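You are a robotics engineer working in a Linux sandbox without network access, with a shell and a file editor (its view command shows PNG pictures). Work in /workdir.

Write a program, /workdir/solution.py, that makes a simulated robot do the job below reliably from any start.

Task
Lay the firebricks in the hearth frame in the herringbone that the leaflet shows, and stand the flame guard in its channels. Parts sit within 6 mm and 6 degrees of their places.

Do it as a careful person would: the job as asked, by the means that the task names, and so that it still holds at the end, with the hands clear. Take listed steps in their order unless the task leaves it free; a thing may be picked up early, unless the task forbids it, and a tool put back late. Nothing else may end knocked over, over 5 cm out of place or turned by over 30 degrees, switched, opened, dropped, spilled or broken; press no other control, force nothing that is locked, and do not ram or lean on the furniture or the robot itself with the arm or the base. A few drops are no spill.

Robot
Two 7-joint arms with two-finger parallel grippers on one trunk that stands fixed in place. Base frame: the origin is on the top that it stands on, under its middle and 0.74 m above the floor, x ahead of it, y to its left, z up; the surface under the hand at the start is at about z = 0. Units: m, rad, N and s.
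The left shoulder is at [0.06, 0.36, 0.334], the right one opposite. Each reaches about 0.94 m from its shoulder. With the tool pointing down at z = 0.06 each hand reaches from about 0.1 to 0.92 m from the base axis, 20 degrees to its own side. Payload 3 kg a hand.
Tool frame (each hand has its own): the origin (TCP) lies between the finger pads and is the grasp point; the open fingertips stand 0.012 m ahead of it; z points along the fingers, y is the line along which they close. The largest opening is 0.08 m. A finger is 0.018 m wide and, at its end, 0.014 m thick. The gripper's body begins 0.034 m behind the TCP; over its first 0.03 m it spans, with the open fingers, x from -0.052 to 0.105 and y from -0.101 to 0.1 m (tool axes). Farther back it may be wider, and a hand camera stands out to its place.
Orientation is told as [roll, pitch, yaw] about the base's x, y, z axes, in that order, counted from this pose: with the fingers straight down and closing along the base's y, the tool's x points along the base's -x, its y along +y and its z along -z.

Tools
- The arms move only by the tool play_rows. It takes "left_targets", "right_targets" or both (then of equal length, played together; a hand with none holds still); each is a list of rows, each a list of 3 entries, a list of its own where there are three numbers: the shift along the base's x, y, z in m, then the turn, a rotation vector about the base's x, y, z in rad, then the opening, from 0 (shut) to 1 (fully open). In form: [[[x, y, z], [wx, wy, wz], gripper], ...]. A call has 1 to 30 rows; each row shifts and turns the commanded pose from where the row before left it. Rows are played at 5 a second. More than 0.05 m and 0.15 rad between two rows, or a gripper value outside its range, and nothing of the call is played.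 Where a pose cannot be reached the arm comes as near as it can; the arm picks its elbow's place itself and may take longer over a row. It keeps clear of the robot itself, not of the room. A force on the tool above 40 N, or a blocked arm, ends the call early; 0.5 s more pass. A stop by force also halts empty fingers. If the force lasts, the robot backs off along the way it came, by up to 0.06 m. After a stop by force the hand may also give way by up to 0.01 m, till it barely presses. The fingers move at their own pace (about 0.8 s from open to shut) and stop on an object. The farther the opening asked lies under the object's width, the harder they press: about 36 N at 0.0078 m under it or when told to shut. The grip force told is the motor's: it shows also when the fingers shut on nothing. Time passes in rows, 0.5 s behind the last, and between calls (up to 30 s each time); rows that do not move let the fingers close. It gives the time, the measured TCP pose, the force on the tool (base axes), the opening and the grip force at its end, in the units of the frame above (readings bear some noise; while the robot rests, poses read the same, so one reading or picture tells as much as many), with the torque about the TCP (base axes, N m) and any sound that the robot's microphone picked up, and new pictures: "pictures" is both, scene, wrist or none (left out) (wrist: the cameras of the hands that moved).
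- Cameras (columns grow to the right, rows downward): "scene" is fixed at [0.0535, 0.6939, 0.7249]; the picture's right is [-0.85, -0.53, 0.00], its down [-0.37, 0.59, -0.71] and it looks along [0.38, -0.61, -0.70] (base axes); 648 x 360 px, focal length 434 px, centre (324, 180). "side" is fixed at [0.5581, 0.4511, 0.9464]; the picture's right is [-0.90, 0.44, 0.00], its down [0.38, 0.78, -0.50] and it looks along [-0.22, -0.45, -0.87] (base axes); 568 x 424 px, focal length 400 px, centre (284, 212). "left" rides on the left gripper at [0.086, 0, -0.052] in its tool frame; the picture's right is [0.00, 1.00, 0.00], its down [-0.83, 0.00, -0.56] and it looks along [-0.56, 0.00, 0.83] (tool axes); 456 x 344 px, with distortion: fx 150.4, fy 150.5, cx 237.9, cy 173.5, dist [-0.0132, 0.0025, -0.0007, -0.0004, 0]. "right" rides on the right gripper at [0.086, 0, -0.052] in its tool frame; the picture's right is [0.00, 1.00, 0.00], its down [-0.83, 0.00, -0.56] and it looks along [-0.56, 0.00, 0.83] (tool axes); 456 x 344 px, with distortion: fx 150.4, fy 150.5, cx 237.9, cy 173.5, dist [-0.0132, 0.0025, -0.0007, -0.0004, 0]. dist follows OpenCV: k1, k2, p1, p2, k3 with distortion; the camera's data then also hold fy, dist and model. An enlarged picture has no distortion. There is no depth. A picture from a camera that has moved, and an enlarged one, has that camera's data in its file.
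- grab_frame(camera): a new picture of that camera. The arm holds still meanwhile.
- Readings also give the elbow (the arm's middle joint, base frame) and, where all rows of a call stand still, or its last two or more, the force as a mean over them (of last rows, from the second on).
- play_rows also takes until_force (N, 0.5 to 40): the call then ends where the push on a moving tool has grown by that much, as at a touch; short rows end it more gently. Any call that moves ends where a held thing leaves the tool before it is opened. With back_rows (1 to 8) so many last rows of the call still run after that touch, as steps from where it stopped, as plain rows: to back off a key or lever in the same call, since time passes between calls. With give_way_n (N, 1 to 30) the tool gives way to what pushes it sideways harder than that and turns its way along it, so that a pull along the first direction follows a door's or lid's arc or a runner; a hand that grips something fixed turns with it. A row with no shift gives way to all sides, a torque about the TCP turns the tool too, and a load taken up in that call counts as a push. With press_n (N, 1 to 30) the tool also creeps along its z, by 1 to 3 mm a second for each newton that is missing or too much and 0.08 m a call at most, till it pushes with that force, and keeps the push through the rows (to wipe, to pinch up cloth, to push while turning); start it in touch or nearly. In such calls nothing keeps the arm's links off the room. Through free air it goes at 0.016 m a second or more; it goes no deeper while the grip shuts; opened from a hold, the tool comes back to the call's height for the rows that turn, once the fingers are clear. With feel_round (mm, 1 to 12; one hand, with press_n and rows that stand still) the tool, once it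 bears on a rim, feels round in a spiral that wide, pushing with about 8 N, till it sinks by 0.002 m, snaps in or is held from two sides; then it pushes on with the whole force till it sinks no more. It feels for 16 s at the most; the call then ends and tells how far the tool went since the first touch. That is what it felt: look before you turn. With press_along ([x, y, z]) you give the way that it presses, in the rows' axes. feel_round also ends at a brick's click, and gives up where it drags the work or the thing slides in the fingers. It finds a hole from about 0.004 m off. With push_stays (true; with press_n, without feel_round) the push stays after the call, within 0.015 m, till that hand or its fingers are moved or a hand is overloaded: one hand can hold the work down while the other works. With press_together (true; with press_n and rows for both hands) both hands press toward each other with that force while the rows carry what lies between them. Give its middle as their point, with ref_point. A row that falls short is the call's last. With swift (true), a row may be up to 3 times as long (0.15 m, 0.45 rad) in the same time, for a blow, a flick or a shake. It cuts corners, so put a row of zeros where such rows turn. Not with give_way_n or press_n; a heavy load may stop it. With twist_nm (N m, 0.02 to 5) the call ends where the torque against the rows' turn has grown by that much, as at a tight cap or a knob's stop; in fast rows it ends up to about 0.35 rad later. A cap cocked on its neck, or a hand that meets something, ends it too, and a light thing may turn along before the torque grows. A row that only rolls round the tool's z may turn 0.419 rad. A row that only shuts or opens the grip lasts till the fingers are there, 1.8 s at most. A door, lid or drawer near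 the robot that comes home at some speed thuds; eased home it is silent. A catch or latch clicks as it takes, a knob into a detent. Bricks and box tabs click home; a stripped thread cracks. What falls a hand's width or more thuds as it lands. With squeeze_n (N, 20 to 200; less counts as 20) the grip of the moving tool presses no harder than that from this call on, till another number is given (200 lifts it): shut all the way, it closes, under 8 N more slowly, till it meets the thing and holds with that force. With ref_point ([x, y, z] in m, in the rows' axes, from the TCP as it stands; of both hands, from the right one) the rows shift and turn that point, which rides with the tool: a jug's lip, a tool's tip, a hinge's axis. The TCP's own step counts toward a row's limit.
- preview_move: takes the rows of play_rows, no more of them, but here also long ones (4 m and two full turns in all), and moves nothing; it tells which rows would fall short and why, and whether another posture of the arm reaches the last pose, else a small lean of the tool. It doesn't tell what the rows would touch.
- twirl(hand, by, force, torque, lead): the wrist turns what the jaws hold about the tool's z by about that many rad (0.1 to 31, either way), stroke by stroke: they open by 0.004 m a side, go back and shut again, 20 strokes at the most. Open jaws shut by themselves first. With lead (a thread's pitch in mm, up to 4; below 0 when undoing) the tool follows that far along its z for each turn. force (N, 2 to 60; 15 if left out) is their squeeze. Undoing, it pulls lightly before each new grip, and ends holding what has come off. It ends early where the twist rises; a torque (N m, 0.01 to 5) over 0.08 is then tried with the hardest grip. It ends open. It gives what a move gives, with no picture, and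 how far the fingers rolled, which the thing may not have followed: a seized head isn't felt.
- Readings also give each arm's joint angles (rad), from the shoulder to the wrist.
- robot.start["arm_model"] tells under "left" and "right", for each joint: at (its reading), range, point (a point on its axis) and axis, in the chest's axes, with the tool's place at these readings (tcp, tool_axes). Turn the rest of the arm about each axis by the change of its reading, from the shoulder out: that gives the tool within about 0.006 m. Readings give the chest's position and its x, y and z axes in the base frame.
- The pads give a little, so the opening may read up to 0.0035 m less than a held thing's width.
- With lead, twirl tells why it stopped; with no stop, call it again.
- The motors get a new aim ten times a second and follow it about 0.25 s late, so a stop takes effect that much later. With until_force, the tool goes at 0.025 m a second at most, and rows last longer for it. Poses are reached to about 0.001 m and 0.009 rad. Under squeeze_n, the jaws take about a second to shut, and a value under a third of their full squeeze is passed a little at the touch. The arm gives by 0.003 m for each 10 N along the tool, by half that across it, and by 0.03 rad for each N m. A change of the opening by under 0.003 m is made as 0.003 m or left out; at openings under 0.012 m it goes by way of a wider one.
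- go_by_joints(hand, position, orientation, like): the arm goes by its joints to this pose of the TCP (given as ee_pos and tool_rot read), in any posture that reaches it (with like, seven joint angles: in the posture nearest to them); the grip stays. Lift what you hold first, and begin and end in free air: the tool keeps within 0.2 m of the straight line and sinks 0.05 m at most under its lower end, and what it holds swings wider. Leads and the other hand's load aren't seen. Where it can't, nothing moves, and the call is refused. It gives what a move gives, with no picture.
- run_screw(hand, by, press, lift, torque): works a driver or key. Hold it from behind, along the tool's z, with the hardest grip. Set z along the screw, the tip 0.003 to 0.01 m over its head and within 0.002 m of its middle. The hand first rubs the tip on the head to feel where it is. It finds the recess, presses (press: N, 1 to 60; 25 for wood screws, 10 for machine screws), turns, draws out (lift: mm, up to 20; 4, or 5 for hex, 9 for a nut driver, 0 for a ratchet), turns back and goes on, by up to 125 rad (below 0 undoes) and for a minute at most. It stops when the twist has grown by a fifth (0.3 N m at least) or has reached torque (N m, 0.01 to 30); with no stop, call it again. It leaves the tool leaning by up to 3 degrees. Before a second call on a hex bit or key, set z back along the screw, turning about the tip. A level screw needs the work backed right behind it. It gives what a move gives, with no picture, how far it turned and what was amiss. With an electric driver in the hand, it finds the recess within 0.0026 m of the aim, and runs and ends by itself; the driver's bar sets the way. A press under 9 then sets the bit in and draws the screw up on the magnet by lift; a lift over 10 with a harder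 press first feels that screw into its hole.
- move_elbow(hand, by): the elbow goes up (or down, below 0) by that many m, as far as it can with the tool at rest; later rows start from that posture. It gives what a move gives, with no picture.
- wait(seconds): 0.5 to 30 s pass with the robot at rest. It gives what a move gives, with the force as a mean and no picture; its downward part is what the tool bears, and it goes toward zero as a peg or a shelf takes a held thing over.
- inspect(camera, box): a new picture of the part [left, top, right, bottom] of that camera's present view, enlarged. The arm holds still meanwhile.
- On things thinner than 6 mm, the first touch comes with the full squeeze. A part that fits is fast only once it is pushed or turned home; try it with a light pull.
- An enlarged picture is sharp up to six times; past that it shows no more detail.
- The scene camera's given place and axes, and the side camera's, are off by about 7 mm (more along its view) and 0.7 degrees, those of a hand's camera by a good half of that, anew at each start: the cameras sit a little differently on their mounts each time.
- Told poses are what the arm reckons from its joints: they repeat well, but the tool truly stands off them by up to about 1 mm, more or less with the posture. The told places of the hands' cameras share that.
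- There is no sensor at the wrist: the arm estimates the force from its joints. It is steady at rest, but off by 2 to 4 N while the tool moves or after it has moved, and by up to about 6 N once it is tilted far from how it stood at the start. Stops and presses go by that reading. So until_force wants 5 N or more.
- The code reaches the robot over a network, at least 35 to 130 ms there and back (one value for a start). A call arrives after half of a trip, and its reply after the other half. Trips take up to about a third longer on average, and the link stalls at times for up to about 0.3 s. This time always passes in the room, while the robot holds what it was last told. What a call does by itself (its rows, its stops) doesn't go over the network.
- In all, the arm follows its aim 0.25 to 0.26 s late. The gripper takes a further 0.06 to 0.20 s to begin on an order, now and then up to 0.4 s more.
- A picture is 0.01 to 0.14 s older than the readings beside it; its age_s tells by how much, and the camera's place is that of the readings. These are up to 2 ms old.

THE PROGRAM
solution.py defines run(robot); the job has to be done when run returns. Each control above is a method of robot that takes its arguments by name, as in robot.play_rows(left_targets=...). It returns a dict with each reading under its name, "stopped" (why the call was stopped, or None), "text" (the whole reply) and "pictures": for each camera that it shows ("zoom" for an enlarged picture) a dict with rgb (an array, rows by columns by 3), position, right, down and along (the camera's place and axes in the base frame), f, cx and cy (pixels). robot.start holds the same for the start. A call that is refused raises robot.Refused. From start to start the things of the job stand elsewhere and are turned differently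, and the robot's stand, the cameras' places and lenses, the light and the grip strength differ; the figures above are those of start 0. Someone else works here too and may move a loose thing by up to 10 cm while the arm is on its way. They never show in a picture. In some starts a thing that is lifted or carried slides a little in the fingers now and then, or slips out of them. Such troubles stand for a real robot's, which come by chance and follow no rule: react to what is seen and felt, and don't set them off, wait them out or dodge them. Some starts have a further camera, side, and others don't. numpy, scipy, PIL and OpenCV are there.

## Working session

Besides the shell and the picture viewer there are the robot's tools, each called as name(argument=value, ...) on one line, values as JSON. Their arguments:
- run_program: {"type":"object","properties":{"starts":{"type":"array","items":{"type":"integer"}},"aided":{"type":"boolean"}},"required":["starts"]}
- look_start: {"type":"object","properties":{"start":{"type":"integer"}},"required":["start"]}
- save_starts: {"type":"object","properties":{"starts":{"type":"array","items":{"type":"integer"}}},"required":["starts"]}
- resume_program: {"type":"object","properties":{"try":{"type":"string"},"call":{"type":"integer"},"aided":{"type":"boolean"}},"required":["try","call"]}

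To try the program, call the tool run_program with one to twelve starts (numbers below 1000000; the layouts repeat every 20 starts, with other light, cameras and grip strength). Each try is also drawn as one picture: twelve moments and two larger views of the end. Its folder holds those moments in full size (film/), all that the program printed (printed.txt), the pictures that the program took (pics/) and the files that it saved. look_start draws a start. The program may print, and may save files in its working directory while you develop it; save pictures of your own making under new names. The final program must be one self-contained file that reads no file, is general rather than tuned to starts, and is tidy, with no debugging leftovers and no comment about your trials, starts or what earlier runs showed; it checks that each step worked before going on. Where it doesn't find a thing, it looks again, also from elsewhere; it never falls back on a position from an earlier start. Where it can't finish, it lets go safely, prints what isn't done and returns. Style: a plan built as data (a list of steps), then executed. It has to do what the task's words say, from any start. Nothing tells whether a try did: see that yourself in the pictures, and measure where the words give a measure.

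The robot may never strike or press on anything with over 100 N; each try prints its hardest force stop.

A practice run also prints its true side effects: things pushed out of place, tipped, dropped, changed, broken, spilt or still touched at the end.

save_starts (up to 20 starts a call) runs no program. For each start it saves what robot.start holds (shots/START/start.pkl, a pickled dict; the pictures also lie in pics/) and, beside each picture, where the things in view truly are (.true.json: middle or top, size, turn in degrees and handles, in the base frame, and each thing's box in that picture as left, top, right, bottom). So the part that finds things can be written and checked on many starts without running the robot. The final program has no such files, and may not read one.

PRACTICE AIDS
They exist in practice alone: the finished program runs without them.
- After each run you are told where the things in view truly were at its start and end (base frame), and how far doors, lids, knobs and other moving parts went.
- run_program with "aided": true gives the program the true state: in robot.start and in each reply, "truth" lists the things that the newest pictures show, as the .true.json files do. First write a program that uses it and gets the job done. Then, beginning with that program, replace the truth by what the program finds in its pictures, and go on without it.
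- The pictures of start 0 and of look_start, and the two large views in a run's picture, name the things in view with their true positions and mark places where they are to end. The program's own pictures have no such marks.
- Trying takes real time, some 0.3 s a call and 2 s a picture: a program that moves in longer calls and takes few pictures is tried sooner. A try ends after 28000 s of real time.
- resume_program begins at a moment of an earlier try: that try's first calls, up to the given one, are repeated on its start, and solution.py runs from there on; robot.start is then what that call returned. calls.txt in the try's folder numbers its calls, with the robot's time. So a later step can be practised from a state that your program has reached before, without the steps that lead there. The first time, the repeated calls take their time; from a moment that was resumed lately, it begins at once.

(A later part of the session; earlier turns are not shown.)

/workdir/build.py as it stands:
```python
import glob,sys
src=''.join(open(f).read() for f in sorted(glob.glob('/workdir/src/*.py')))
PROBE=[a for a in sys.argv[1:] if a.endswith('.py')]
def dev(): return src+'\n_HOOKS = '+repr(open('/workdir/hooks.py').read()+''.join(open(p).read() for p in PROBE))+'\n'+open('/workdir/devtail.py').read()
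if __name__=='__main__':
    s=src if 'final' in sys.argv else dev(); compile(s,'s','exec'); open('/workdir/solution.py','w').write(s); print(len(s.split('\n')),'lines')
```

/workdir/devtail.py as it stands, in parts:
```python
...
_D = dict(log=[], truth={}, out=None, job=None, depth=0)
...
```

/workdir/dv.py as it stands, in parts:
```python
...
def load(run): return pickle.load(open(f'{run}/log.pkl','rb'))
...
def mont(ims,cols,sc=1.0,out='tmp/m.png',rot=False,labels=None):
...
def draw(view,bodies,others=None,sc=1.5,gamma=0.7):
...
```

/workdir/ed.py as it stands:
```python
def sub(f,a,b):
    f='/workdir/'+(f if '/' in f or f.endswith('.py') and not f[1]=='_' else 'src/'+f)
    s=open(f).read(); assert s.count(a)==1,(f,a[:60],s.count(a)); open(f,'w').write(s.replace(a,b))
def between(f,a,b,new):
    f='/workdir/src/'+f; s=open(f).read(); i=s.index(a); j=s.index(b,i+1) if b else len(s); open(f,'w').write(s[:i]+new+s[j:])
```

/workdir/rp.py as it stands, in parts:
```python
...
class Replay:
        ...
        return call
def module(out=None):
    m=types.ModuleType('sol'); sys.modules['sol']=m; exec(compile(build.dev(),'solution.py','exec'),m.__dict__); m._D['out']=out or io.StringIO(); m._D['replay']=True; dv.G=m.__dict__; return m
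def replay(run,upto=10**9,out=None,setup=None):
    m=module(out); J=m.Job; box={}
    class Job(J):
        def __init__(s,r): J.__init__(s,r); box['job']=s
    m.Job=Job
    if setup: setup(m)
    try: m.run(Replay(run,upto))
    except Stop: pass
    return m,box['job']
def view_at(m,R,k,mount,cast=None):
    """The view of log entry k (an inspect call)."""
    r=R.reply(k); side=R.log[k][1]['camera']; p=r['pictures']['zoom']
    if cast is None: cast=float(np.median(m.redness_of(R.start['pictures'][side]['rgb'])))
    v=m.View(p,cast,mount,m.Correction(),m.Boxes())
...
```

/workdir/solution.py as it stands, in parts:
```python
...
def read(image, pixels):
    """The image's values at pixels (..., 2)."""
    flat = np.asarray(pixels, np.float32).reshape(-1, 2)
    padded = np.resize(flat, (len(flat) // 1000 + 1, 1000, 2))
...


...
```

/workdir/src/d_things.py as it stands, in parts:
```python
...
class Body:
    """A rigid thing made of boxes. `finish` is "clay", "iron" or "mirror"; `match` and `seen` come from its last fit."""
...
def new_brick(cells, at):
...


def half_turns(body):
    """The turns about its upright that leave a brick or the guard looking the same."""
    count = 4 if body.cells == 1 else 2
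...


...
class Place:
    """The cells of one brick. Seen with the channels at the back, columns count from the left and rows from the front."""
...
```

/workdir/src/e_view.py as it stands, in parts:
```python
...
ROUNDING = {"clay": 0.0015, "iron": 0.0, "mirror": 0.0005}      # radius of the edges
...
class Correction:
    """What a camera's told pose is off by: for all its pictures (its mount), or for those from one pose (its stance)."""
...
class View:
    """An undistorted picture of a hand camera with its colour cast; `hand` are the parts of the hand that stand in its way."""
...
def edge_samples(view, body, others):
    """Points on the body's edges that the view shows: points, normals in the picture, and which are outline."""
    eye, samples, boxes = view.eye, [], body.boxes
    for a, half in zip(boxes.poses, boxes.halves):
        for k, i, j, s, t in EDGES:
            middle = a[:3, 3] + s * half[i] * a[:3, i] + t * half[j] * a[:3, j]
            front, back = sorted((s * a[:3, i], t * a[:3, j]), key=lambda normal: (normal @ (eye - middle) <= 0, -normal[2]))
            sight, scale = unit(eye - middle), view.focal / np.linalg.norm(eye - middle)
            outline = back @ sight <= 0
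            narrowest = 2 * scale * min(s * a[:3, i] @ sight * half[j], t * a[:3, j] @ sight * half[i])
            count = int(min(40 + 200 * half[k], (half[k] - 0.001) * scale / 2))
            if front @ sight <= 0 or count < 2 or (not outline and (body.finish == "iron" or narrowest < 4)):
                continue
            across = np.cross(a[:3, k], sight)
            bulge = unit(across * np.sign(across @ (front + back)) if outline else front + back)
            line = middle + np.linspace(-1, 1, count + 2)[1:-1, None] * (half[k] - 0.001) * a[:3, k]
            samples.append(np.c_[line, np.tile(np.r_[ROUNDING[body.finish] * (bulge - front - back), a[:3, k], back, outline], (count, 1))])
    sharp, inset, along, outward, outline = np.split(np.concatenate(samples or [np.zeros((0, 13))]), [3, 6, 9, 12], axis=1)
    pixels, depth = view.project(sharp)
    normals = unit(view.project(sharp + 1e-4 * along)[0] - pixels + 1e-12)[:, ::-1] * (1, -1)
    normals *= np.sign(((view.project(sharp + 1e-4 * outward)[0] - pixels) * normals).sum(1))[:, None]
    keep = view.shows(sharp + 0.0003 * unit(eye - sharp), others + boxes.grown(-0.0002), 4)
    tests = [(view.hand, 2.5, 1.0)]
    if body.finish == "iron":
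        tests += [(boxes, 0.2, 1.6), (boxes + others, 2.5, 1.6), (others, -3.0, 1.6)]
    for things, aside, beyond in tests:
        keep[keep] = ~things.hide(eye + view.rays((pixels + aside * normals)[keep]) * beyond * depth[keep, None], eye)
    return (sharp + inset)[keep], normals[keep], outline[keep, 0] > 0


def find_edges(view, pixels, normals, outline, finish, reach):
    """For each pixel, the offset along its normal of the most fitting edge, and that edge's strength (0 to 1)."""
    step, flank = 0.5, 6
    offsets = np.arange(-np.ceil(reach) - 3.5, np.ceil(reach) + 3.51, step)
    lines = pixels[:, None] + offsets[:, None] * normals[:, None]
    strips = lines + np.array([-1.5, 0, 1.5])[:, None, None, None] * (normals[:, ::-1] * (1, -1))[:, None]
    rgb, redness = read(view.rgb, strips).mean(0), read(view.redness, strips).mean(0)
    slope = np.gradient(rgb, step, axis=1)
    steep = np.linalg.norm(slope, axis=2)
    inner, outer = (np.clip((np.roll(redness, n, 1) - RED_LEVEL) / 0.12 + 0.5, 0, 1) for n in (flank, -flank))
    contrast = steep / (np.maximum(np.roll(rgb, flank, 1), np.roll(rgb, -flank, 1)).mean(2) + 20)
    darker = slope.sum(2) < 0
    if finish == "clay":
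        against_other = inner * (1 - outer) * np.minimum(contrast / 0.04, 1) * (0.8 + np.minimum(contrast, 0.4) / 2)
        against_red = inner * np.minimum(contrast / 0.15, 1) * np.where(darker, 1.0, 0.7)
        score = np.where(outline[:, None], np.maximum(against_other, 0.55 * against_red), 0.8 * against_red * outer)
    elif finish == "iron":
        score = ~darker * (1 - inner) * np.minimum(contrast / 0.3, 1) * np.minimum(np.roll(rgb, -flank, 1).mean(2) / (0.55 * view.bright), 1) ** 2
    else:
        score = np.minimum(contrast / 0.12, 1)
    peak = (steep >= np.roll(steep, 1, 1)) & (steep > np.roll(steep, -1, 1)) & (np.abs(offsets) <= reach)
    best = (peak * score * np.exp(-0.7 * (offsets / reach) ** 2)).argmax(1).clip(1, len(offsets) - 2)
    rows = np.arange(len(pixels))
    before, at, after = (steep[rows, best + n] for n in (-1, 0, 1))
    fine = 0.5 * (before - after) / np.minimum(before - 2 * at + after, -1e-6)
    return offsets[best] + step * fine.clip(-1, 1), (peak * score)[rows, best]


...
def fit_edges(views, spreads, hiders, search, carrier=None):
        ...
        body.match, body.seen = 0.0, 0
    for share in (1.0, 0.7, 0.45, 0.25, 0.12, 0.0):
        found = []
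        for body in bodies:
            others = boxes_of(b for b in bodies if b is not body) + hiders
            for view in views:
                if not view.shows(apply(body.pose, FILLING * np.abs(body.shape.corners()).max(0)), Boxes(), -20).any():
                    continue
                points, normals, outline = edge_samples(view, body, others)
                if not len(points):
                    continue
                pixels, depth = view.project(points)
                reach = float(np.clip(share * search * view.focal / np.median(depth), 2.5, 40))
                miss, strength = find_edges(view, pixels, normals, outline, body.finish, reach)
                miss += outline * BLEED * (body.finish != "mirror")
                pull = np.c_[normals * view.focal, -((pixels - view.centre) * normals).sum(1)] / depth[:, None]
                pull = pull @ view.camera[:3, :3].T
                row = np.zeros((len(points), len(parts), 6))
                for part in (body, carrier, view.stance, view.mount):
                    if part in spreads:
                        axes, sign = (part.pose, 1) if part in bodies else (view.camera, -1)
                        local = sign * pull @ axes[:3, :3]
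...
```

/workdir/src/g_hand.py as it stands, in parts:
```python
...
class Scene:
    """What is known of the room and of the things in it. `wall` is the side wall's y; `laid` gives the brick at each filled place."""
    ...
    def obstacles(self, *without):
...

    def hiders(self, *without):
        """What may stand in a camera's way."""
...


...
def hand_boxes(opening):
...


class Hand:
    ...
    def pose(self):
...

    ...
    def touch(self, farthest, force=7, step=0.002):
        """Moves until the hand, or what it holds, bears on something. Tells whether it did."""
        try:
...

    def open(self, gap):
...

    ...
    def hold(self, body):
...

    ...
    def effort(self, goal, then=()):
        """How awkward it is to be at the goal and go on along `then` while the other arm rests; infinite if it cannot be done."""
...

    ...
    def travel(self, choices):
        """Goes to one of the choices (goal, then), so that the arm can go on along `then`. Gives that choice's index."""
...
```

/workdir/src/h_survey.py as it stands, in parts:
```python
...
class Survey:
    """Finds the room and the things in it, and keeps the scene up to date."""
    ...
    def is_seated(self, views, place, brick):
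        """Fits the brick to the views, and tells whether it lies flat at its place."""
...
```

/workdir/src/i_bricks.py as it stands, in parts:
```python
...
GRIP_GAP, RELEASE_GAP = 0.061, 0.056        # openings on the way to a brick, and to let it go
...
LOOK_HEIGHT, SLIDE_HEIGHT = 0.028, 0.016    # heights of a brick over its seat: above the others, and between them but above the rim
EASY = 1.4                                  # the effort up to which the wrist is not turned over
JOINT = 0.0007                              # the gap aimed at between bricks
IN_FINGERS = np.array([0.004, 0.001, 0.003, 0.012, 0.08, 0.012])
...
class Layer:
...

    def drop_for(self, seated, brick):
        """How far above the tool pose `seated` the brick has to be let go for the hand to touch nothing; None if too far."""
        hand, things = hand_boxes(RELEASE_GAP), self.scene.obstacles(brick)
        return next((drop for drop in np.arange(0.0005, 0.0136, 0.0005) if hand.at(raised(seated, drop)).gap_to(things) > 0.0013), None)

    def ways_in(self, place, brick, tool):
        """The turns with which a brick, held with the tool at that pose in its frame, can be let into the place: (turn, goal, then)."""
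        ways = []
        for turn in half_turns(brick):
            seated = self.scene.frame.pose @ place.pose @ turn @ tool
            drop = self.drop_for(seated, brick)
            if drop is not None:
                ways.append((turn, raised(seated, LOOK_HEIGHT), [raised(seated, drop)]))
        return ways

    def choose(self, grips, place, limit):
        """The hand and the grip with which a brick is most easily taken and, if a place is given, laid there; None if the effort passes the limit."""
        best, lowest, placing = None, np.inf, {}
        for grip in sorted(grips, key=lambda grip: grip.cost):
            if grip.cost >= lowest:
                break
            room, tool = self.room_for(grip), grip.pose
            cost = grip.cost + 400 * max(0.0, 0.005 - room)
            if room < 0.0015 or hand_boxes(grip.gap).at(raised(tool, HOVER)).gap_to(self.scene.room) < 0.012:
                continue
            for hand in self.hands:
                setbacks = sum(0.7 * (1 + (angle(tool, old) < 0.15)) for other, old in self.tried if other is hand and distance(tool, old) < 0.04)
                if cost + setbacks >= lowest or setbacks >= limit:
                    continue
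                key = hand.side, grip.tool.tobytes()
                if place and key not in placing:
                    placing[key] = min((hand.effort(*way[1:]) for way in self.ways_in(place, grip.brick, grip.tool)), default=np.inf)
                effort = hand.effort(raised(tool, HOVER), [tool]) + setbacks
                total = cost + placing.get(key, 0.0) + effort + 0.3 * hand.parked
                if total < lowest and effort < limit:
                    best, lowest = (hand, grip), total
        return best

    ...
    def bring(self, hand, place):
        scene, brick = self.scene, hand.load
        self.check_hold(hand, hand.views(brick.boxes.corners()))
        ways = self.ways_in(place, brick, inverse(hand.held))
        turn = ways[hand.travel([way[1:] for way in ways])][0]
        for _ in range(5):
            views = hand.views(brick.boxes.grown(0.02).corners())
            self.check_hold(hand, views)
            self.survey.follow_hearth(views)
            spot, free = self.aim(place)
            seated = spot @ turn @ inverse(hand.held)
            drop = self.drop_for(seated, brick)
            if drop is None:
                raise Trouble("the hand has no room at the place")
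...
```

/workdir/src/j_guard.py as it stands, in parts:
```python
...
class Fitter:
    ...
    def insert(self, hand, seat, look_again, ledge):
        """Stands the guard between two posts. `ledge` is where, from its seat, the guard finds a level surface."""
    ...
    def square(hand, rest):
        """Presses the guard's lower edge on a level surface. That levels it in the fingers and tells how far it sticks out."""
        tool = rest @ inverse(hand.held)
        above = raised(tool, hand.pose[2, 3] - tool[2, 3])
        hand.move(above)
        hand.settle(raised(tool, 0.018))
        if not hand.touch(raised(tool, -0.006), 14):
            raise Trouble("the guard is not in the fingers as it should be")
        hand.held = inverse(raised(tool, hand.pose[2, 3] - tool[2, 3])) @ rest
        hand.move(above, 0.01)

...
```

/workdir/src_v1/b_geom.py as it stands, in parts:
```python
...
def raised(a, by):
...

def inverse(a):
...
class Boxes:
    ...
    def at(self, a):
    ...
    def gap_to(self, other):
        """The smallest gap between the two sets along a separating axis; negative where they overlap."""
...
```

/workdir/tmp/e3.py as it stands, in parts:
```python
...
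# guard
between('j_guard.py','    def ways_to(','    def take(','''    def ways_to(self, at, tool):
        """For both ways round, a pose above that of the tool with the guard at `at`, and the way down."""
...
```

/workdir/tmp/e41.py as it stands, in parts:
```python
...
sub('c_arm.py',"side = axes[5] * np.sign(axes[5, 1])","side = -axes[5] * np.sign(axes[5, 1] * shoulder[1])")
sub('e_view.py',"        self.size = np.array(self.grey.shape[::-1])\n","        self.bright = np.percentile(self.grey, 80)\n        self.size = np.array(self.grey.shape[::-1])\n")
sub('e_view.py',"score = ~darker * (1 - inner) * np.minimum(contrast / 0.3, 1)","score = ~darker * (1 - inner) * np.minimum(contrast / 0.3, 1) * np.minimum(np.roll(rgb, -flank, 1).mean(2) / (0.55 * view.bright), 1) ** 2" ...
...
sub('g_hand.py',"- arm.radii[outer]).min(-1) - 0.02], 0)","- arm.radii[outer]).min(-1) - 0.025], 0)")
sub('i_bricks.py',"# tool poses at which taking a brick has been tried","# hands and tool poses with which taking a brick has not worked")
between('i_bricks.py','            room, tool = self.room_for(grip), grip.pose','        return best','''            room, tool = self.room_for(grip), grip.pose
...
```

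```bash
cd /workdir && grep -n "measure_guard" runs/018_start24/out.txt | head -1; awk '/measure_guard/{f=1} f' runs/018_start24/out.txt | grep -v "^      \|swing\|is_seated\|follow_hearth" | cut -c1-200 | head -40; grep -h "touch\|square" runs/018_start2[2356]/out.txt | cut -c1-150 | head -20
```

```text
196:[521] measure_guard (492.7,-383.3,37.2 y86.4 t0.3) m0.99/343 err[-0.3  0.7 -0.8] -0.6/0.3 holders 0.81 4s
[521] measure_guard (492.7,-383.3,37.2 y86.4 t0.3) m0.99/343 err[-0.3  0.7 -0.8] -0.6/0.3 holders 0.81 4s
[532] take right 0.003 (493.7,-383.4,87.4 y86.4 t0.2) m0.99/343 err[ 0.7  1.6 -1.6] 0.4/0.2 q[-0.1  0.1  0.   2.6 -0.   0.4 -1.5] 16s
[541] touch False short [ 0.8 -0.5  4.2] F[1.0, 1.1, 6.3] (444.3,-37.8,54.7 y92.9 t0.2) m0.99/343 err[ 0.3  1.2 -1.3] -0.1/0.2 4s
[541] square TROUBLE the guard is not in the fingers as it should be
[549] STOP play_rows stopped in row 14 (right hand): the force on the tool changed by as much as was asked; the commanded pose now lies on the row's line, as far along as the tool got
[549] touch True short [0.4 0.5 5.4] F[3.5, -0.5, -2.5] (468.4,-381.4,36.8 y86.5 t0.3) m0.99/343 err[ 0.4  1.6 -1.2] 0.5/0.3 3s
[550] square (-0.0,0.0,18.4 y-180.0 t0.0) (468.2,-382.1,88.4 y86.4 t0.5) m0.99/343 err[ 0.2  0.9 -0.6] 0.4/-0.5 11s
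[556] touch False short [-0.2  0.  -0.7] F[2.1, -0.8, -2.8] (493.1,-376.7,60.2 y86.5 t2.8) m0.99/343 err[ 0.1  1.3 -0.8] 0.5/-0.2 4s
[561] touch False short [-0.2  0.2  0.7] F[1.7, 0.0, 1.5] (493.1,-379.0,37.2 y86.2 t0.2) m0.99/343 err[ 0.1  1.  -0.8] 0.2/0.2 2s
[561] let_in (4.3,0.2,-0.3 y-0.2 t0.1) (493.1,-379.0,37.2 y86.2 t0.2) m0.99/343 err[ 0.1  1.  -0.8] 0.2/0.2 17s
[563] put_back (493.0,-383.3,37.4 y86.4 t0.1) m0.99/343 err[-0.  -3.3 -0.6] 0.4/0.1 34s
[567] find_frame (369.2,-41.5,-0.9 y-87.2 t0.0) m0.89/63 err[ 0.2  1.  -0.9] -0.2/0.0 4s
[592] find_parts laid 12 loose 0 wall -0.644 guard (492.4,-380.6,37.7 y86.5 t0.6) m0.97/270 err[-0.6 -0.6 -0.3] 0.5/0.6
 31s
[598] measure_guard (492.6,-379.8,37.2 y86.1 t0.2) m0.98/342 err[-0.4  0.2 -0.8] 0.1/0.2 holders 0.94 7s
[609] take right 0.003 (491.8,-379.2,87.7 y-94.0 t0.2) m0.98/342 err[-0.2  0.8 -1.3] -0.0/0.2 q[-0.   0.1 -0.   2.6  0.   0.4  1.6] 18s
[618] touch False short [-0.2  0.7  4.2] F[-0.5, 1.4, 9.8] (443.2,-36.9,54.6 y92.6 t0.2) m0.98/342 err[ 0.2 -1.9 -1.4] -0.4/0.2 3s
[618] square TROUBLE the guard is not in the fingers as it should be
[626] STOP play_rows stopped in row 14 (right hand): the force on the tool changed by as much as was asked; the commanded pose now lies on the row's line, as far along as the tool got
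[626] touch True short [-0.1 -0.1  5.7] F[1.4, 1.0, -2.2] (466.8,-378.9,36.8 y86.3 t0.5) m0.98/342 err[-0.2 -1.9 -1.2] 0.3/0.5 3s
[627] square (-0.0,0.0,18.7 y-180.0 t0.0) (466.8,-379.0,86.9 y86.3 t0.5) m0.98/342 err[-0.2 -1.  -1.1] 0.3/0.5 9s
[633] touch False short [-0.8  0.2  0.4] F[2.2, -1.7, -0.7] (491.2,-373.7,61.2 y86.3 t3.1) m0.98/342 err[ 0.2 -1.7 -0.8] 0.3/0.1 5s
[638] STOP play_rows stopped in row 5 (right hand): the force on the tool changed by as much as was asked; the commanded pose now lies on the row's line, as far along as the tool got
[638] touch True short [-0.1  0.5 14.5] F[5.6, 2.1, -1.9] (492.1,-375.8,50.8 y86.1 t0.9) m0.98/342 err[ 0.1  0.2 -1.2] 0.1/-6.1 1s
[638] let_in TROUBLE the guard sticks
[644] STOP play_rows stopped in row 12 (right hand): the force on the tool changed by as much as was asked; the commanded pose now lies on the row's line, as far along as the tool got
[644] touch True short [-0.5  0.6  6.1] F[1.6, 1.8, -1.5] (466.4,-378.2,37.2 y86.2 t0.6) m0.98/342 err[-0.6 -1.2 -0.8] 0.2/-0.4 2s
[645] square (-0.0,0.0,18.8 y-180.0 t0.0) (467.5,-379.3,86.8 y86.1 t0.6) m0.98/342 err[-0.5 -1.3 -1.2] 0.1/-0.4 9s
[651] touch False short [ 0.2 -0.3 -0.3] F[3.4, 0.4, 0.5] (491.5,-387.3,60.5 y86.4 t3.0) m0.98/342 err[ 0.5 -0.3 -1.5] 0.4/1.0 4s
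[656] STOP play_rows stopped in row 5 (right hand): the force on the tool changed by as much as was asked; the commanded pose now lies on the row's line, as far along as the tool got
[656] touch True short [ 0.8  0.1 14.2] F[2.0, 1.0, -2.1] (492.3,-384.8,50.5 y86.6 t0.3) m0.98/342 err[ 0.3  1.2 -1.5] -0.4/-6.7 1s
[656] let_in TROUBLE the guard sticks
[662] STOP play_rows stopped in row 13 (right hand): the force on the tool changed by as much as was asked; the commanded pose now lies on the row's line, as far along as the tool got
[662] touch True short [0.3 0.2 6.1] F[1.1, 0.1, -3.3] (467.2,-378.4,37.2 y86.1 t0.8) m0.98/342 err[ 0.2 -1.4 -0.8] 0.1/0.8 3s
[663] square (-0.0,0.0,18.9 y-180.0 t0.0) (466.3,-379.0,86.9 y86.1 t0.6) m0.98/342 err[ 0.3 -1.  -1.1] 0.1/-0.4 9s
[669] touch False short [1.4 0.3 0.8] F[0.8, 0.1, -1.6] (493.4,-373.5,61.6 y86.5 t2.9) m0.98/342 err[-0.6 -1.5 -0.4] -0.5/-0.1 4s
[674] STOP play_rows stopped in row 4 (right hand): the force on the tool changed by as much as was asked; the commanded pose now lies on the row's line, as far along as the tool got
[674] touch True short [-0.3  0.2 14.9] F[3.6, 1.2, -3.6] (491.9,-375.7,51.2 y86.5 t0.7) m0.98/342 err[-0.1  0.3 -0.8] 0.5/-6.3 1s
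[674] let_in TROUBLE the guard sticks
[680] STOP play_rows stopped in row 13 (right hand): the force on the tool changed by as much as was asked; the commanded pose now lies on the row's line, as far along as the tool got
[89] lay ==== the square brick at column 3, row 1
[149] lay ==== the square brick at column 5, row 1
[376] lay ==== the square brick at column 3, row 4
[416] touch True short [-0.6  0.1 11.5] F[0.3, -0.8, -0.8] 2(339.8,-413.7,18.8 y0.4 t0.3) m0.96/227 err[ 0.8  0.3 -0.2] -0.6/0.3 3s
[513] lay ==== the square brick at column 1, row 4
[537] touch True short [-0.4  0.5 11.9] F[1.2, -0.8, 0.6] 1(370.7,-412.7,18.9 y-90.4 t0.0) m1.00/304 err[-0.3  0.3 -0.1] -0.4/-1.0 3s
[570] lay ==== the square brick at column 1, row 4
[615] lay ==== the square brick at column 1, row 4
[667] touch True short [0.2 0.5 5.2] F[1.1, -0.8, -3.0] (332.5,-24.0,54.9 y5.4 t0.5) m0.97/272 err[ 1.5  0.  -1.1] 0.4/0.5 3s
[668] square (0.0,-0.0,18.2 y-180.0 t0.0) (331.9,-24.4,84.8 y5.5 t0.1) m0.97/272 err[ 0.9  0.6 -0.2] 0.5/0.1 9s
[674] touch True short [-2.7  0.1 -0.2] F[-0.4, -1.9, -3.1] (332.3,16.0,57.0 y5.3 t2.9) m0.97/272 err[ 1.3  1.  -0. ] 0.3/-0.1 4s
[679] touch False short [ 0.  -0.7  1. ] F[-2.5, -6.7, 2.5] (329.9,14.8,33.8 y5.7 t0.2) m0.97/272 err[ 0.9  0.8 -0.2] -0.3/0.2 3s
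[89] lay ==== the square brick at column 3, row 1
[144] lay ==== the square brick at column 5, row 1
[376] lay ==== the square brick at column 3, row 4
[433] lay ==== the square brick at column 1, row 4
[474] lay ==== the square brick at column 1, row 4
[493] touch True short [ 0.3  0.1 12. ] F[-0.9, -0.9, 2.6] 1(370.9,274.1,19.1 y179.7 t0.2) m0.98/304 err[ 0.9 -0.9  0.1] -0.3/0.2 4s
[531] lay ==== the square brick at column 1, row 4
[579] lay ==== the square brick at column 1, row 4
```

```bash
cd /workdir && grep -h "let_in drop" runs/018_*/out.txt | awk '{print $4}' | sort -n | uniq -c | tr '\n' ';'; echo; grep -h "is_seated" runs/018_*/out.txt | sed -E 's/.* m([0-9.]+)\/.*/\1/' | awk '{printf "%.1f\n",$1}' | sort | uniq -c | tr '\n' ';'; echo; python - <<'E'
import glob,pickle,numpy as np
# carries and losses
for d in sorted(glob.glob('runs/01[5678]_start*')):
    try: s,l=pickle.load(open(d+'/log.pkl','rb'))
    except Exception as e: continue
    n=0;out=[];hold=None
    for k,c in enumerate(l):
        if c[0] not in('play_rows','go_by_joints') or isinstance(c[2],str): continue
        r=c[2]
        for side in('left','right'):
            rows=c[1].get(side+'_targets')
            if rows and rows[-1][2]==0 and hold is None and r[side+'_opening']>0.001 : hold=(side,r['clock'],r[side+'_ee_pos']); n+=1
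            elif hold and hold[0]==side and ('left the tool' in (r['stopped'] or '') or r[side+'_opening']<0.001):
                out.append(f"#{n} {r['clock']-hold[1]:.0f}s d{np.linalg.norm(np.subtract(r[side+'_ee_pos'],hold[2]))*1000:.0f} z{r[side+'_ee_pos'][2]*1000:.0f}"); hold=None
            elif hold and hold[0]==side and rows and rows[-1][2]>0: hold=None
    print(d[5:],n,out)
E
```

```text
     31 0.5;      1 1.0;      1 1.5;      1 3.0;      1 3.5;      1 4.5;      1 5.0;      1 5.5;      2 7.0;      3 8.0;      3 8.5;     12 9.0;     29 9.5;     24 10.0;     14 10.5;      5 11.0;      2 11.5;      6 12.0;      2 12.5;      2 13.0;      2 13.5;
      1 0.5;      6 0.6;      5 0.7;     20 0.8;     27 0.9;    684 1.0;
015_start0 14 []
015_start1 15 []
015_start14 0 []
015_start9 14 []
016_start14 15 ['#12 1s d35 z68']
016_start17 3 []
016_start2 11 ['#1 4s d147 z75']
016_start3 12 ['#2 4s d100 z74', '#7 4s d138 z76']
018_start22 18 ['#6 4s d170 z75', '#13 2s d35 z68', '#16 2s d35 z68']
018_start23 16 ['#5 4s d85 z75', '#14 5s d231 z75']
018_start24 16 []
018_start25 15 []
018_start26 17 ['#9 2s d35 z69', '#12 4s d87 z75']
018_start27 16 ['#11 1s d36 z68']
018_start28 15 ['#8 5s d127 z75']
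018_start30 15 []
018_start31 16 ['#1 2s d35 z70', '#8 16s d594 z49', '#9 4s d114 z75']
018_start32 14 []
018_start33 16 []
018_start37 14 []
```

```bash
cd /workdir && python - <<'E'
from ed import *
# --- ways in with a cost for the drop
between('i_bricks.py','    def drop_for(','    def choose(','''    def drop_for(self, seated, brick):
        """How far above the tool pose `seated` the brick has to be let go for the hand to touch nothing; None if too far."""
        hand, things = hand_boxes(RELEASE_GAP), self.scene.obstacles(brick)
        return next((drop for drop in np.arange(0.0005, MOST_DROP, 0.0005) if hand.at(raised(seated, drop)).gap_to(things) > 0.0013), None)

    def ways_in(self, hand, place, brick, tool):
        """The ways (cost, turn, goal, then) to let a brick into the place, with the tool at that pose in the brick's frame."""
        ways = []
        for turn in half_turns(brick):
            seated = self.scene.frame.pose @ place.pose @ turn @ tool
            drop = self.drop_for(seated, brick)
            if drop is not None:
                goal, then = raised(seated, LOOK_HEIGHT), [raised(seated, drop)]
                ways.append((hand.effort(goal, then) + 400 * max(0.0, drop - SAFE_DROP), turn, goal, then))
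        return ways

''')
sub('i_bricks.py','''                    placing[key] = min((hand.effort(*way[1:]) for way in self.ways_in(place, grip.brick, grip.tool)), default=np.inf)
''','''                    placing[key] = min((way[0] for way in self.ways_in(hand, place, grip.brick, grip.tool)), default=np.inf)
''')
sub('i_bricks.py','''        ways = self.ways_in(place, brick, inverse(hand.held))
        turn = ways[hand.travel([way[1:] for way in ways])][0]
''','''        ways = self.ways_in(hand, place, brick, inverse(hand.held))
        ways = [way for way in ways if way[0] < min(other[0] for other in ways) + 0.5]
        turn = ways[hand.travel([way[2:] for way in ways])][1]
''')
sub('i_bricks.py','''JOINT = 0.0007 ''','''SAFE_DROP, MOST_DROP = 0.0105, 0.0165       # how far a brick is let fall where the fingers have no room beside it
JOINT = 0.0007 ''')
# --- guard
sub('j_guard.py',"if not hand.touch(raised(tool, -0.006), 14):","if not hand.touch(raised(tool, -0.014), 14):")
E
sed -n 1,200p src/c_arm.py | grep -n "def \|^class\|^[A-Z]" ; grep -n "HAND_BODY = " -A8 src/c_arm.py; cat tmp/t48.py; grep -n "is_seated" runs/018_start28/out.txt | tail -40 | grep -v True | head -3
```

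```text
3:FINGERTIP = 0.012
4:MAX_OPENING = 0.08
5:HAND_BODY = Boxes.spanning((-0.021, 0.021, -0.101, 0.101, -0.060, -0.034), (-0.031, 0.031, -0.103, 0.103, -0.105, -0.060),
10:def finger_boxes(opening):
18:def spin(axis, angles):
25:def angle_about(axis, a, b):
31:def two_turns(first, second, a, b, sign):
39:class Arm:
42:    def __init__(self, model, chest):
53:    def _balls(self):
74:    def _motions(self, joints):
86:    def forward(self, joints):
89:    def balls(self, joints):
93:    def postures(self, target, margin=0.06):
119:    def track(self, joints, poses, margin=0.05):
142:    def own_gap(self, joints, balls):
151:    def gap_to_balls(self, joints, balls, centres, radii):
5:HAND_BODY = Boxes.spanning((-0.021, 0.021, -0.101, 0.101, -0.060, -0.034), (-0.031, 0.031, -0.103, 0.103, -0.105, -0.060),
6-                           (-0.052, -0.028, -0.022, 0.022, -0.090, -0.040), (0.030, 0.080, -0.012, 0.012, -0.105, -0.060),
7-                           (0.072, 0.112, -0.022, 0.022, -0.088, -0.044))
8-
9-
10-def finger_boxes(opening):
11-    """The pads and the shanks of the fingers, in the tool frame."""
12-    y = opening / 2
13-    return Boxes.spanning(*[span for s in (-1, 1) for span in (
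import sys; sys.path.insert(0,'.')
from rp import *
run,upto=sys.argv[1],int(sys.argv[2]); box=[]
def setup(m):
    f=m.Survey.is_seated
    def g(s,v,p,b):
        r=f(s,v,p,b); box.append((v,m.Body(b.shape,b.pose,'clay'),s.scene.hiders(b),s.scene.frame,list(s.scene.laid.values()))); return r
    m.Survey.is_seated=g
m,J=replay(run,upto,setup=setup)
v,b,h,fr,laid=box[-1]
mont([draw(x,[b,fr],m.boxes_of(l for l in laid),sc=1.4) for x in v[:2]],2)
```

```bash
cd /workdir && python - <<'E'
from ed import *
sub('rp.py','''def module(out=None):
    m=types.ModuleType('sol'); sys.modules['sol']=m; exec(compile(build.dev(),'solution.py','exec'),m.__dict__)''','''def module(out=None,code=None):
    m=types.ModuleType('sol'); sys.modules['sol']=m; exec(compile(open(code).read() if code else build.dev(),'solution.py','exec'),m.__dict__)''')
sub('rp.py','''def replay(run,upto=10**9,out=None,setup=None):
    m=module(out);''','''def replay(run,upto=10**9,out=None,setup=None,own=True):
    m=module(out,own and f'{run}/solution.py');''')
E
grep -n "is_seated False" runs/018_start*/out.txt | cut -c1-170; grep "is_seated" runs/018_start*/out.txt | grep -E "m0\.[4-7]" | cut -c1-170
```

```text
runs/018_start27/out.txt:81:[220] is_seated False off(0.4,-0.5,3.7 y179.4 t4.5) 2(442.9,-35.0,18.7 y-81.9 t4.4) m0.90/312 err[ 0.9 -0.  -0.3] 0.1/-5.6 0s
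runs/018_start28/out.txt:222:[571] is_seated False off(-1.6,-4.6,0.0 y89.9 t0.0) 1(303.2,-168.2,13.9 y-172.3 t0.1) m0.49/184 err[ 3.2 -0.2 -1.1] 0.7/0.1 0s
runs/018_start33/out.txt:42:[118] is_seated False off(1.2,0.5,0.8 y91.2 t4.8) 1(332.1,50.8,17.5 y-90.9 t4.7) m0.85/216 err[0.1 4.8 2.5] 1.1/4.7 0s
runs/018_start22/out.txt:[404] is_seated True off(-1.9,0.8,0.0 y0.1 t0.0) 1(330.5,-23.9,14.5 y5.6 t0.0) m0.67/192 err[-2.5  2.1 -0.5] -0.4/0.0 0s
runs/018_start22/out.txt:[513] is_seated True off(1.3,1.2,0.0 y-180.0 t0.0) 2(408.4,-16.0,14.8 y-174.5 t0.0) m0.78/228 err[-0.6  3.  -0.2] -0.5/0.0 0s
runs/018_start23/out.txt:[433] is_seated True off(-0.9,0.3,0.0 y-1.5 t0.0) 2(276.2,-142.0,14.9 y173.9 t0.2) m0.76/244 err[ 1.2 -2.  -0.1] -1.1/0.2 0s
runs/018_start23/out.txt:[607] is_seated True off(0.2,1.1,-0.0 y179.8 t0.0) 1(450.4,-153.6,15.4 y-4.6 t0.1) m0.79/188 err[ 0.4 -1.6  0.4] -0.6/0.1 0s
runs/018_start24/out.txt:[173] is_seated True off(1.5,-1.6,0.0 y89.3 t0.0) 1(296.4,-148.4,15.9 y1.5 t0.1) m0.75/211 err[-2.6 -2.4  0.9] -0.5/0.1 0s
runs/018_start24/out.txt:[480] is_seated True off(-1.6,1.2,0.0 y-0.0 t0.0) 2(448.0,-113.0,14.9 y-87.8 t0.1) m0.60/224 err[ 1.   1.  -0.1] -0.8/0.1 0s
runs/018_start24/out.txt:[516] is_seated True off(-1.3,0.3,0.0 y-89.6 t0.0) 1(438.6,63.9,15.3 y-176.7 t0.1) m0.77/224 err[0.6 1.9 0.3] 0.3/0.1 0s
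runs/018_start25/out.txt:[541] is_seated True off(-1.6,0.5,0.0 y-89.7 t0.0) 1(230.1,1.7,15.1 y-82.1 t0.1) m0.77/211 err[-0.9 -0.3  0.1] -0.1/0.1 0s
runs/018_start26/out.txt:[569] is_seated True off(0.7,1.1,0.0 y0.1 t0.0) 2(252.0,-145.6,14.8 y170.4 t0.2) m0.70/232 err[-0.  -1.6 -0.2] 0.4/0.2 0s
runs/018_start26/out.txt:[601] is_seated True off(-0.7,0.3,0.0 y-90.4 t0.0) 1(424.2,-177.2,15.4 y79.1 t0.1) m0.79/216 err[ 0.2 -1.2  0.4] 0.1/0.1 0s
runs/018_start27/out.txt:[696] is_seated True off(-1.4,-1.8,-0.0 y89.9 t0.0) 1(230.9,6.1,14.7 y98.4 t0.1) m0.55/190 err[-3.1 -3.9 -0.3] -0.6/0.1 0s
runs/018_start28/out.txt:[536] is_seated True off(2.7,1.0,0.0 y179.9 t0.0) 2(273.5,7.6,15.2 y-82.6 t0.0) m0.61/233 err[-2.5  1.6  0.2] 0.4/0.0 0s
runs/018_start28/out.txt:[571] is_seated False off(-1.6,-4.6,0.0 y89.9 t0.0) 1(303.2,-168.2,13.9 y-172.3 t0.1) m0.49/184 err[ 3.2 -0.2 -1.1] 0.7/0.1 0s
runs/018_start28/out.txt:[653] is_seated True off(1.5,2.0,-0.0 y-179.9 t0.0) 2(272.8,7.2,13.9 y-82.1 t0.1) m0.79/251 err[-3.2  1.2 -1.1] 0.9/0.1 0s
runs/018_start28/out.txt:[683] is_seated True off(1.5,1.9,-0.0 y-180.0 t0.0) 2(272.6,7.2,14.0 y-82.2 t0.1) m0.79/252 err[-3.4  1.2 -1. ] 0.8/0.1 0s
runs/018_start30/out.txt:[568] is_seated True off(2.5,0.6,0.0 y-179.7 t0.0) 1(428.7,-94.1,15.5 y4.4 t0.1) m0.64/191 err[-2.3 -1.1  0.5] 0.4/0.1 0s
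runs/018_start31/out.txt:[610] is_seated True off(0.3,1.3,-0.0 y-179.9 t0.0) 2(416.6,-111.9,15.2 y94.5 t0.1) m0.66/221 err[ 2.6 -0.9  0.2] -0.5/0.1 0s
runs/018_start31/out.txt:[638] is_seated True off(-1.2,-1.7,0.0 y89.8 t0.0) 1(398.8,64.1,14.5 y4.4 t0.1) m0.73/188 err[-1.2  0.1 -0.5] -0.6/0.1 0s
runs/018_start32/out.txt:[553] is_seated True off(-1.3,-3.8,0.0 y90.0 t0.0) 1(412.1,26.0,14.5 y0.7 t0.2) m0.64/196 err[-2.9 -0.  -0.5] 0.7/0.2 0s
runs/018_start33/out.txt:[235] is_seated True off(-0.5,-1.3,0.0 y-179.9 t0.0) 2(227.7,-19.3,15.3 y87.9 t0.0) m0.79/284 err[-0.3 -0.3  0.3] -0.1/0.0 0s
runs/018_start33/out.txt:[649] is_seated True off(1.6,1.1,0.0 y179.9 t0.0) 1(422.8,-105.0,15.4 y-2.1 t0.1) m0.62/191 err[-2.2 -1.   0.4] -0.1/0.1 0s
runs/018_start37/out.txt:[176] is_seated True off(1.5,0.3,-0.0 y-89.6 t0.0) 1(473.2,46.3,15.2 y-3.0 t0.1) m0.73/281 err[0.2 1.3 0.2] -0.0/0.1 0s
```

```bash
cd /workdir && mkdir -p tmp/seat && cat > tmp/t50.py <<'E'
import sys; sys.path.insert(0,'.')
from rp import *
for run in sys.argv[1:]:
    box=[]
    def setup(m):
        V=m.View.__init__
        def vi(s,*a): V(s,*a); s.k=len(m._D['log'])-1
        m.View.__init__=vi
        f=m.Survey.is_seated
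        def g(s,v,p,b):
            rec=dict(ks=[x.k for x in v],mount=v[0].mount.pose.copy(),place=(p.column,p.row,p.columns,p.rows),before=b.pose.copy(),cells=b.cells,frame=s.scene.frame.pose.copy(),leaflet=s.scene.leaflet.pose.copy(),
                laid=[((q.column,q.row,q.columns,q.rows),x.pose.copy()) for q,x in s.scene.laid.items() if x is not b],truth=m._D['truth'],fresh=b not in s.scene.laid.values())
            r=f(s,v,p,b); rec.update(result=r,after=b.pose.copy(),match=b.match); box.append(rec); return r
        m.Survey.is_seated=g
    m,J=replay('runs/'+run,setup=setup)
    pickle.dump(box,open(f'tmp/seat/{run}.pkl','wb')); print(run,len(box),flush=True)
E
export OMP_NUM_THREADS=1 OPENBLAS_NUM_THREADS=1; (timeout 570 python tmp/t50.py 018_start28 018_start33 018_start24 > tmp/a.log 2>&1 &  timeout 570 python tmp/t50.py 018_start27 018_start22 018_start31 > tmp/b.log 2>&1; wait); cat tmp/a.log tmp/b.log | tail
```

```text
lay brick 12: the left hand has lost what it held
The hearth is finished.
018_start22 71
lay brick 1: the left hand has lost what it held
lay brick 7: the hand has no room at the place
lay brick 7: the left hand has lost what it held
lay brick 11: no brick of that kind can be found and taken
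lay brick 11: no brick of that kind can be found and taken
The hearth is finished.
018_start31 56
```

```bash
cd /workdir && ls tmp/seat && cat > tmp/t51.py <<'E'
import sys; sys.path.insert(0,'.')
from rp import *
m=module()
def cases(fresh=True):
    for f in sorted(glob.glob('tmp/seat/*.pkl')):
        run='runs/'+os.path.basename(f)[:-4]; R=Replay(run)
        for c in pickle.load(open(f,'rb')):
            if c['fresh']==fresh: c['run']=run; c['R']=R; yield c
def setup(c):
    mount=m.Correction(c['mount'].copy()); views=[view_at(m,c['R'],k,mount) for k in c['ks']]
    sc=m.Scene(); sc.leaflet=m.Body(m.SHEET,c['leaflet'],'mirror'); sc.frame=m.Body(m.FRAME,c['frame'].copy(),'iron')
    for q,p in c['laid']: q=m.Place(*q); sc.laid[q]=m.new_brick(q.cells,p.copy())
    b=m.new_brick(c['cells'],c['before'].copy()); sc.loose=[b]; s=m.Survey(sc,None,None); m._D['truth']=c['truth']
    return s,views,m.Place(*c['place']),b
def err(b,c):
    T=[t for t in c['truth'] if t['name'] in('long firebrick','square firebrick')]
    t=min(T,key=lambda t:np.linalg.norm(b.position-t['centre'])); return (b.position-t['centre'])*1000,t['tilt']
if __name__=='__main__':
    pics=[]
    for c in cases():
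        if c['match']<0.66:
            s,v,p,b=setup(c); e0=err(b,c)[0]; r=s.is_seated(v,p,b); print(c['run'],c['ks'],r,f'{b.match:.2f}',e0,err(b,c))
            pics.append(draw(v[1],[b],s.scene.hiders(b),sc=1.2))
    mont(pics[:6],3)
E
python tmp/t51.py
```

```text
018_start22.pkl
018_start24.pkl
018_start27.pkl
018_start28.pkl
018_start31.pkl
018_start33.pkl
runs/018_start24 [478, 479] True 0.60 [ 0. -1. -0.] (array([ 1. ,  1. , -0.1]), 0)
runs/018_start27 [694, 695] True 0.55 [-2.1 -0.9 -1.1] (array([-3.1, -3.9, -0.3]), 0)
runs/018_start28 [534, 535] True 0.61 [-1.5 -0.5  0.5] (array([-2.5,  1.6,  0.2]), 0)
runs/018_start28 [569, 570] False 0.49 [-0.7  1.  -0.5] (array([ 3.2, -0.2, -1.1]), 0)
runs/018_start33 [647, 648] True 0.62 [-0.   0.1  0.5] (array([-2.2, -1. ,  0.4]), 0)
```

View /workdir/tmp/m.png

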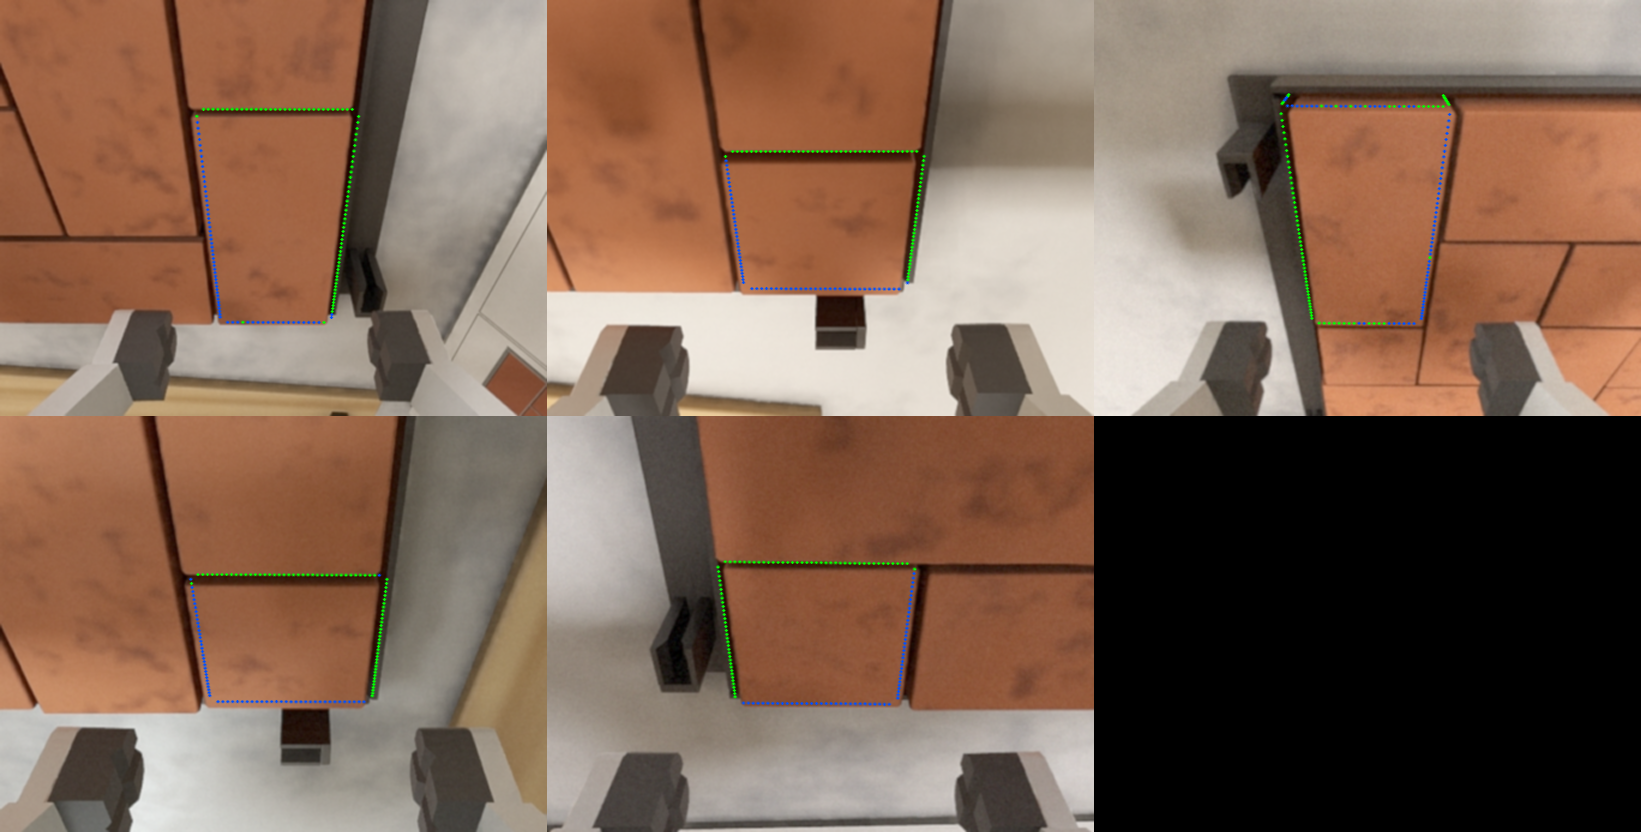

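```bash
cd /workdir && cat > tmp/t52.py <<'E'
import sys; sys.path.insert(0,'.'); sys.path.insert(0,'tmp')
from t51 import *
for fresh in (True,False):
    E=[];bad=[]
    for n,c in enumerate(cases(fresh)):
        if not fresh and n%3: continue
        s,v,p,b=setup(c); r=s.is_seated(v,p,b); e,t=err(b,c); 
        if not r or t: bad.append((c['run'][-2:],c['ks'][0],bool(r),t,round(b.match,2)))
        if not t: E.append((np.hypot(*e[:2]),b.match))
    E=np.array(E); print(fresh,len(E),'err pct',np.percentile(E[:,0],[50,90,100]).round(2),'match',np.percentile(E[:,1],[0,10,50]).round(2).tolist(),bad)
E
python tmp/t52.py; grep -n "edge_samples\|find_edges" dv.py rp.py; sed -n '/^def draw/,/^def [a-z]*(/p' dv.py | head -20
```

```text
True 71 err pct [1.1 3.  5. ] match [0.49, 0.73, 0.99] [('27', 218, False, 10, 0.9), ('28', 569, False, 0, 0.49), ('33', 116, False, 0, 0.85)]
False 127 err pct [1.1 2.2 3.8] match [0.79, 0.98, 1.0] []
dv.py:26:        P,n,o=G['edge_samples'](view,b,oth)
dv.py:28:        U=view.project(P)[0]; m,s=G['find_edges'](view,U,n,o,b.finish,2.5)
def draw(view,bodies,others=None,sc=1.5,gamma=0.7):
    im=cv2.resize((255*(view.rgb/255)**gamma).astype(np.uint8),None,fx=sc,fy=sc,interpolation=cv2.INTER_CUBIC)
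    for b in bodies:
        oth=G['boxes_of'](o for o in bodies if o is not b)+(others if others is not None else G['Boxes']())
        P,n,o=G['edge_samples'](view,b,oth)
        if not len(P): continue
        U=view.project(P)[0]; m,s=G['find_edges'](view,U,n,o,b.finish,2.5)
        for u,ok in zip(U,(np.abs(m)<1.8)&(s>0.15)):
            cv2.circle(im,tuple(np.round(((u+0.5)*sc-0.5)*8).astype(int).tolist()),7,(0,255,0) if ok else (0,80,255),-1,cv2.LINE_AA,3)
    return im
def undist(p):
```

```bash
cd /workdir && python - <<'E'
from ed import *
sub('e_view.py','''    """Points on the body's edges that the view shows: points, normals in the picture, and which are outline."""''',
 '''    """Points on the body's edges that the view shows: points, normals in the picture, which are outline and which border its top."""''')
sub('e_view.py','''np.tile(np.r_[ROUNDING[body.finish] * (bulge - front - back), a[:3, k], back, outline], (count, 1))])
    sharp, inset, along, outward, outline = np.split(np.concatenate(samples or [np.zeros((0, 13))]), [3, 6, 9, 12], axis=1)
''','''np.tile(traits, (count, 1))])
    sharp, inset, along, outward, flags = np.split(np.concatenate(samples or [np.zeros((0, 14))]), [3, 6, 9, 12], axis=1)
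''')
sub('e_view.py','''            samples.append(np.c_[line,''','''            traits = np.r_[ROUNDING[body.finish] * (bulge - front - back), a[:3, k], back, outline, front[2] > 0.7]
            samples.append(np.c_[line,''')
sub('e_view.py','''    return (sharp + inset)[keep], normals[keep], outline[keep, 0] > 0
''','''    return (sharp + inset)[keep], normals[keep], *(flags[keep].T > 0)
''')
sub('e_view.py','def find_edges(view, pixels, normals, outline, finish, reach):','def find_edges(view, pixels, normals, outline, top, finish, reach):')
sub('e_view.py','''0.8 * against_red * outer)
''','''0.8 * against_red * outer)
        unshaded = np.roll(rgb[..., 0], flank, 1) / np.maximum.accumulate(rgb[..., 0] + 1, 1)
        score *= np.where(top[:, None], np.clip((unshaded - 0.5) / 0.3, 0.05, 1), 1)
''')
sub('e_view.py','points, normals, outline = edge_samples(view, body, others)','points, normals, outline, top = edge_samples(view, body, others)')
sub('e_view.py','find_edges(view, pixels, normals, outline, body.finish, reach)','find_edges(view, pixels, normals, outline, top, body.finish, reach)')
sub('dv.py',"P,n,o=G['edge_samples'](view,b,oth)","P,n,*o=G['edge_samples'](view,b,oth)")
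sub('dv.py',"(view,U,n,o,b.finish,2.5)","(view,U,n,*o,b.finish,2.5)")
E
python tmp/t52.py
```

```text
True 71 err pct [1.  2.  4.6] match [0.8, 0.98, 1.0] [('27', 218, False, 10, 0.93), ('33', 116, False, 0, 0.83)]
False 127 err pct [1.1 2.1 3. ] match [0.72, 0.98, 1.0] []
```

```bash
cd /workdir && cat > tmp/t53.py <<'E'
import sys; sys.path.insert(0,'.'); sys.path.insert(0,'tmp')
from t51 import *
pics=[]
for c in cases():
    s,v,p,b=setup(c); e0=err(b,c)[0]; r=s.is_seated(v,p,b); e=err(b,c)[0]
    if b.match<0.92 or np.hypot(*e[:2])>2.4:
        print(c['run'],c['ks'],r,f'{b.match:.2f}',e0,err(b,c)); pics.append(draw(v[1],[b],s.scene.hiders(b),sc=1.1))
mont(pics[:6],3)
E
python tmp/t53.py
```

```text
runs/018_start24 [143, 144] True 0.99 [-1.5 -0.8  0.5] (array([-2.1, -1.3,  0.6]), 0)
runs/018_start24 [171, 172] True 0.93 [-1.7 -1.1  0.8] (array([-2.5, -0.6,  0.8]), 0)
runs/018_start27 [143, 144] True 0.80 [ 0.2 -3.4  0.4] (array([ 1.4, -2.4,  0.2]), 0)
runs/018_start33 [116, 117] False 0.83 [0.2 6.2 1.7] (array([0. , 4.6, 2.3]), 0)
```

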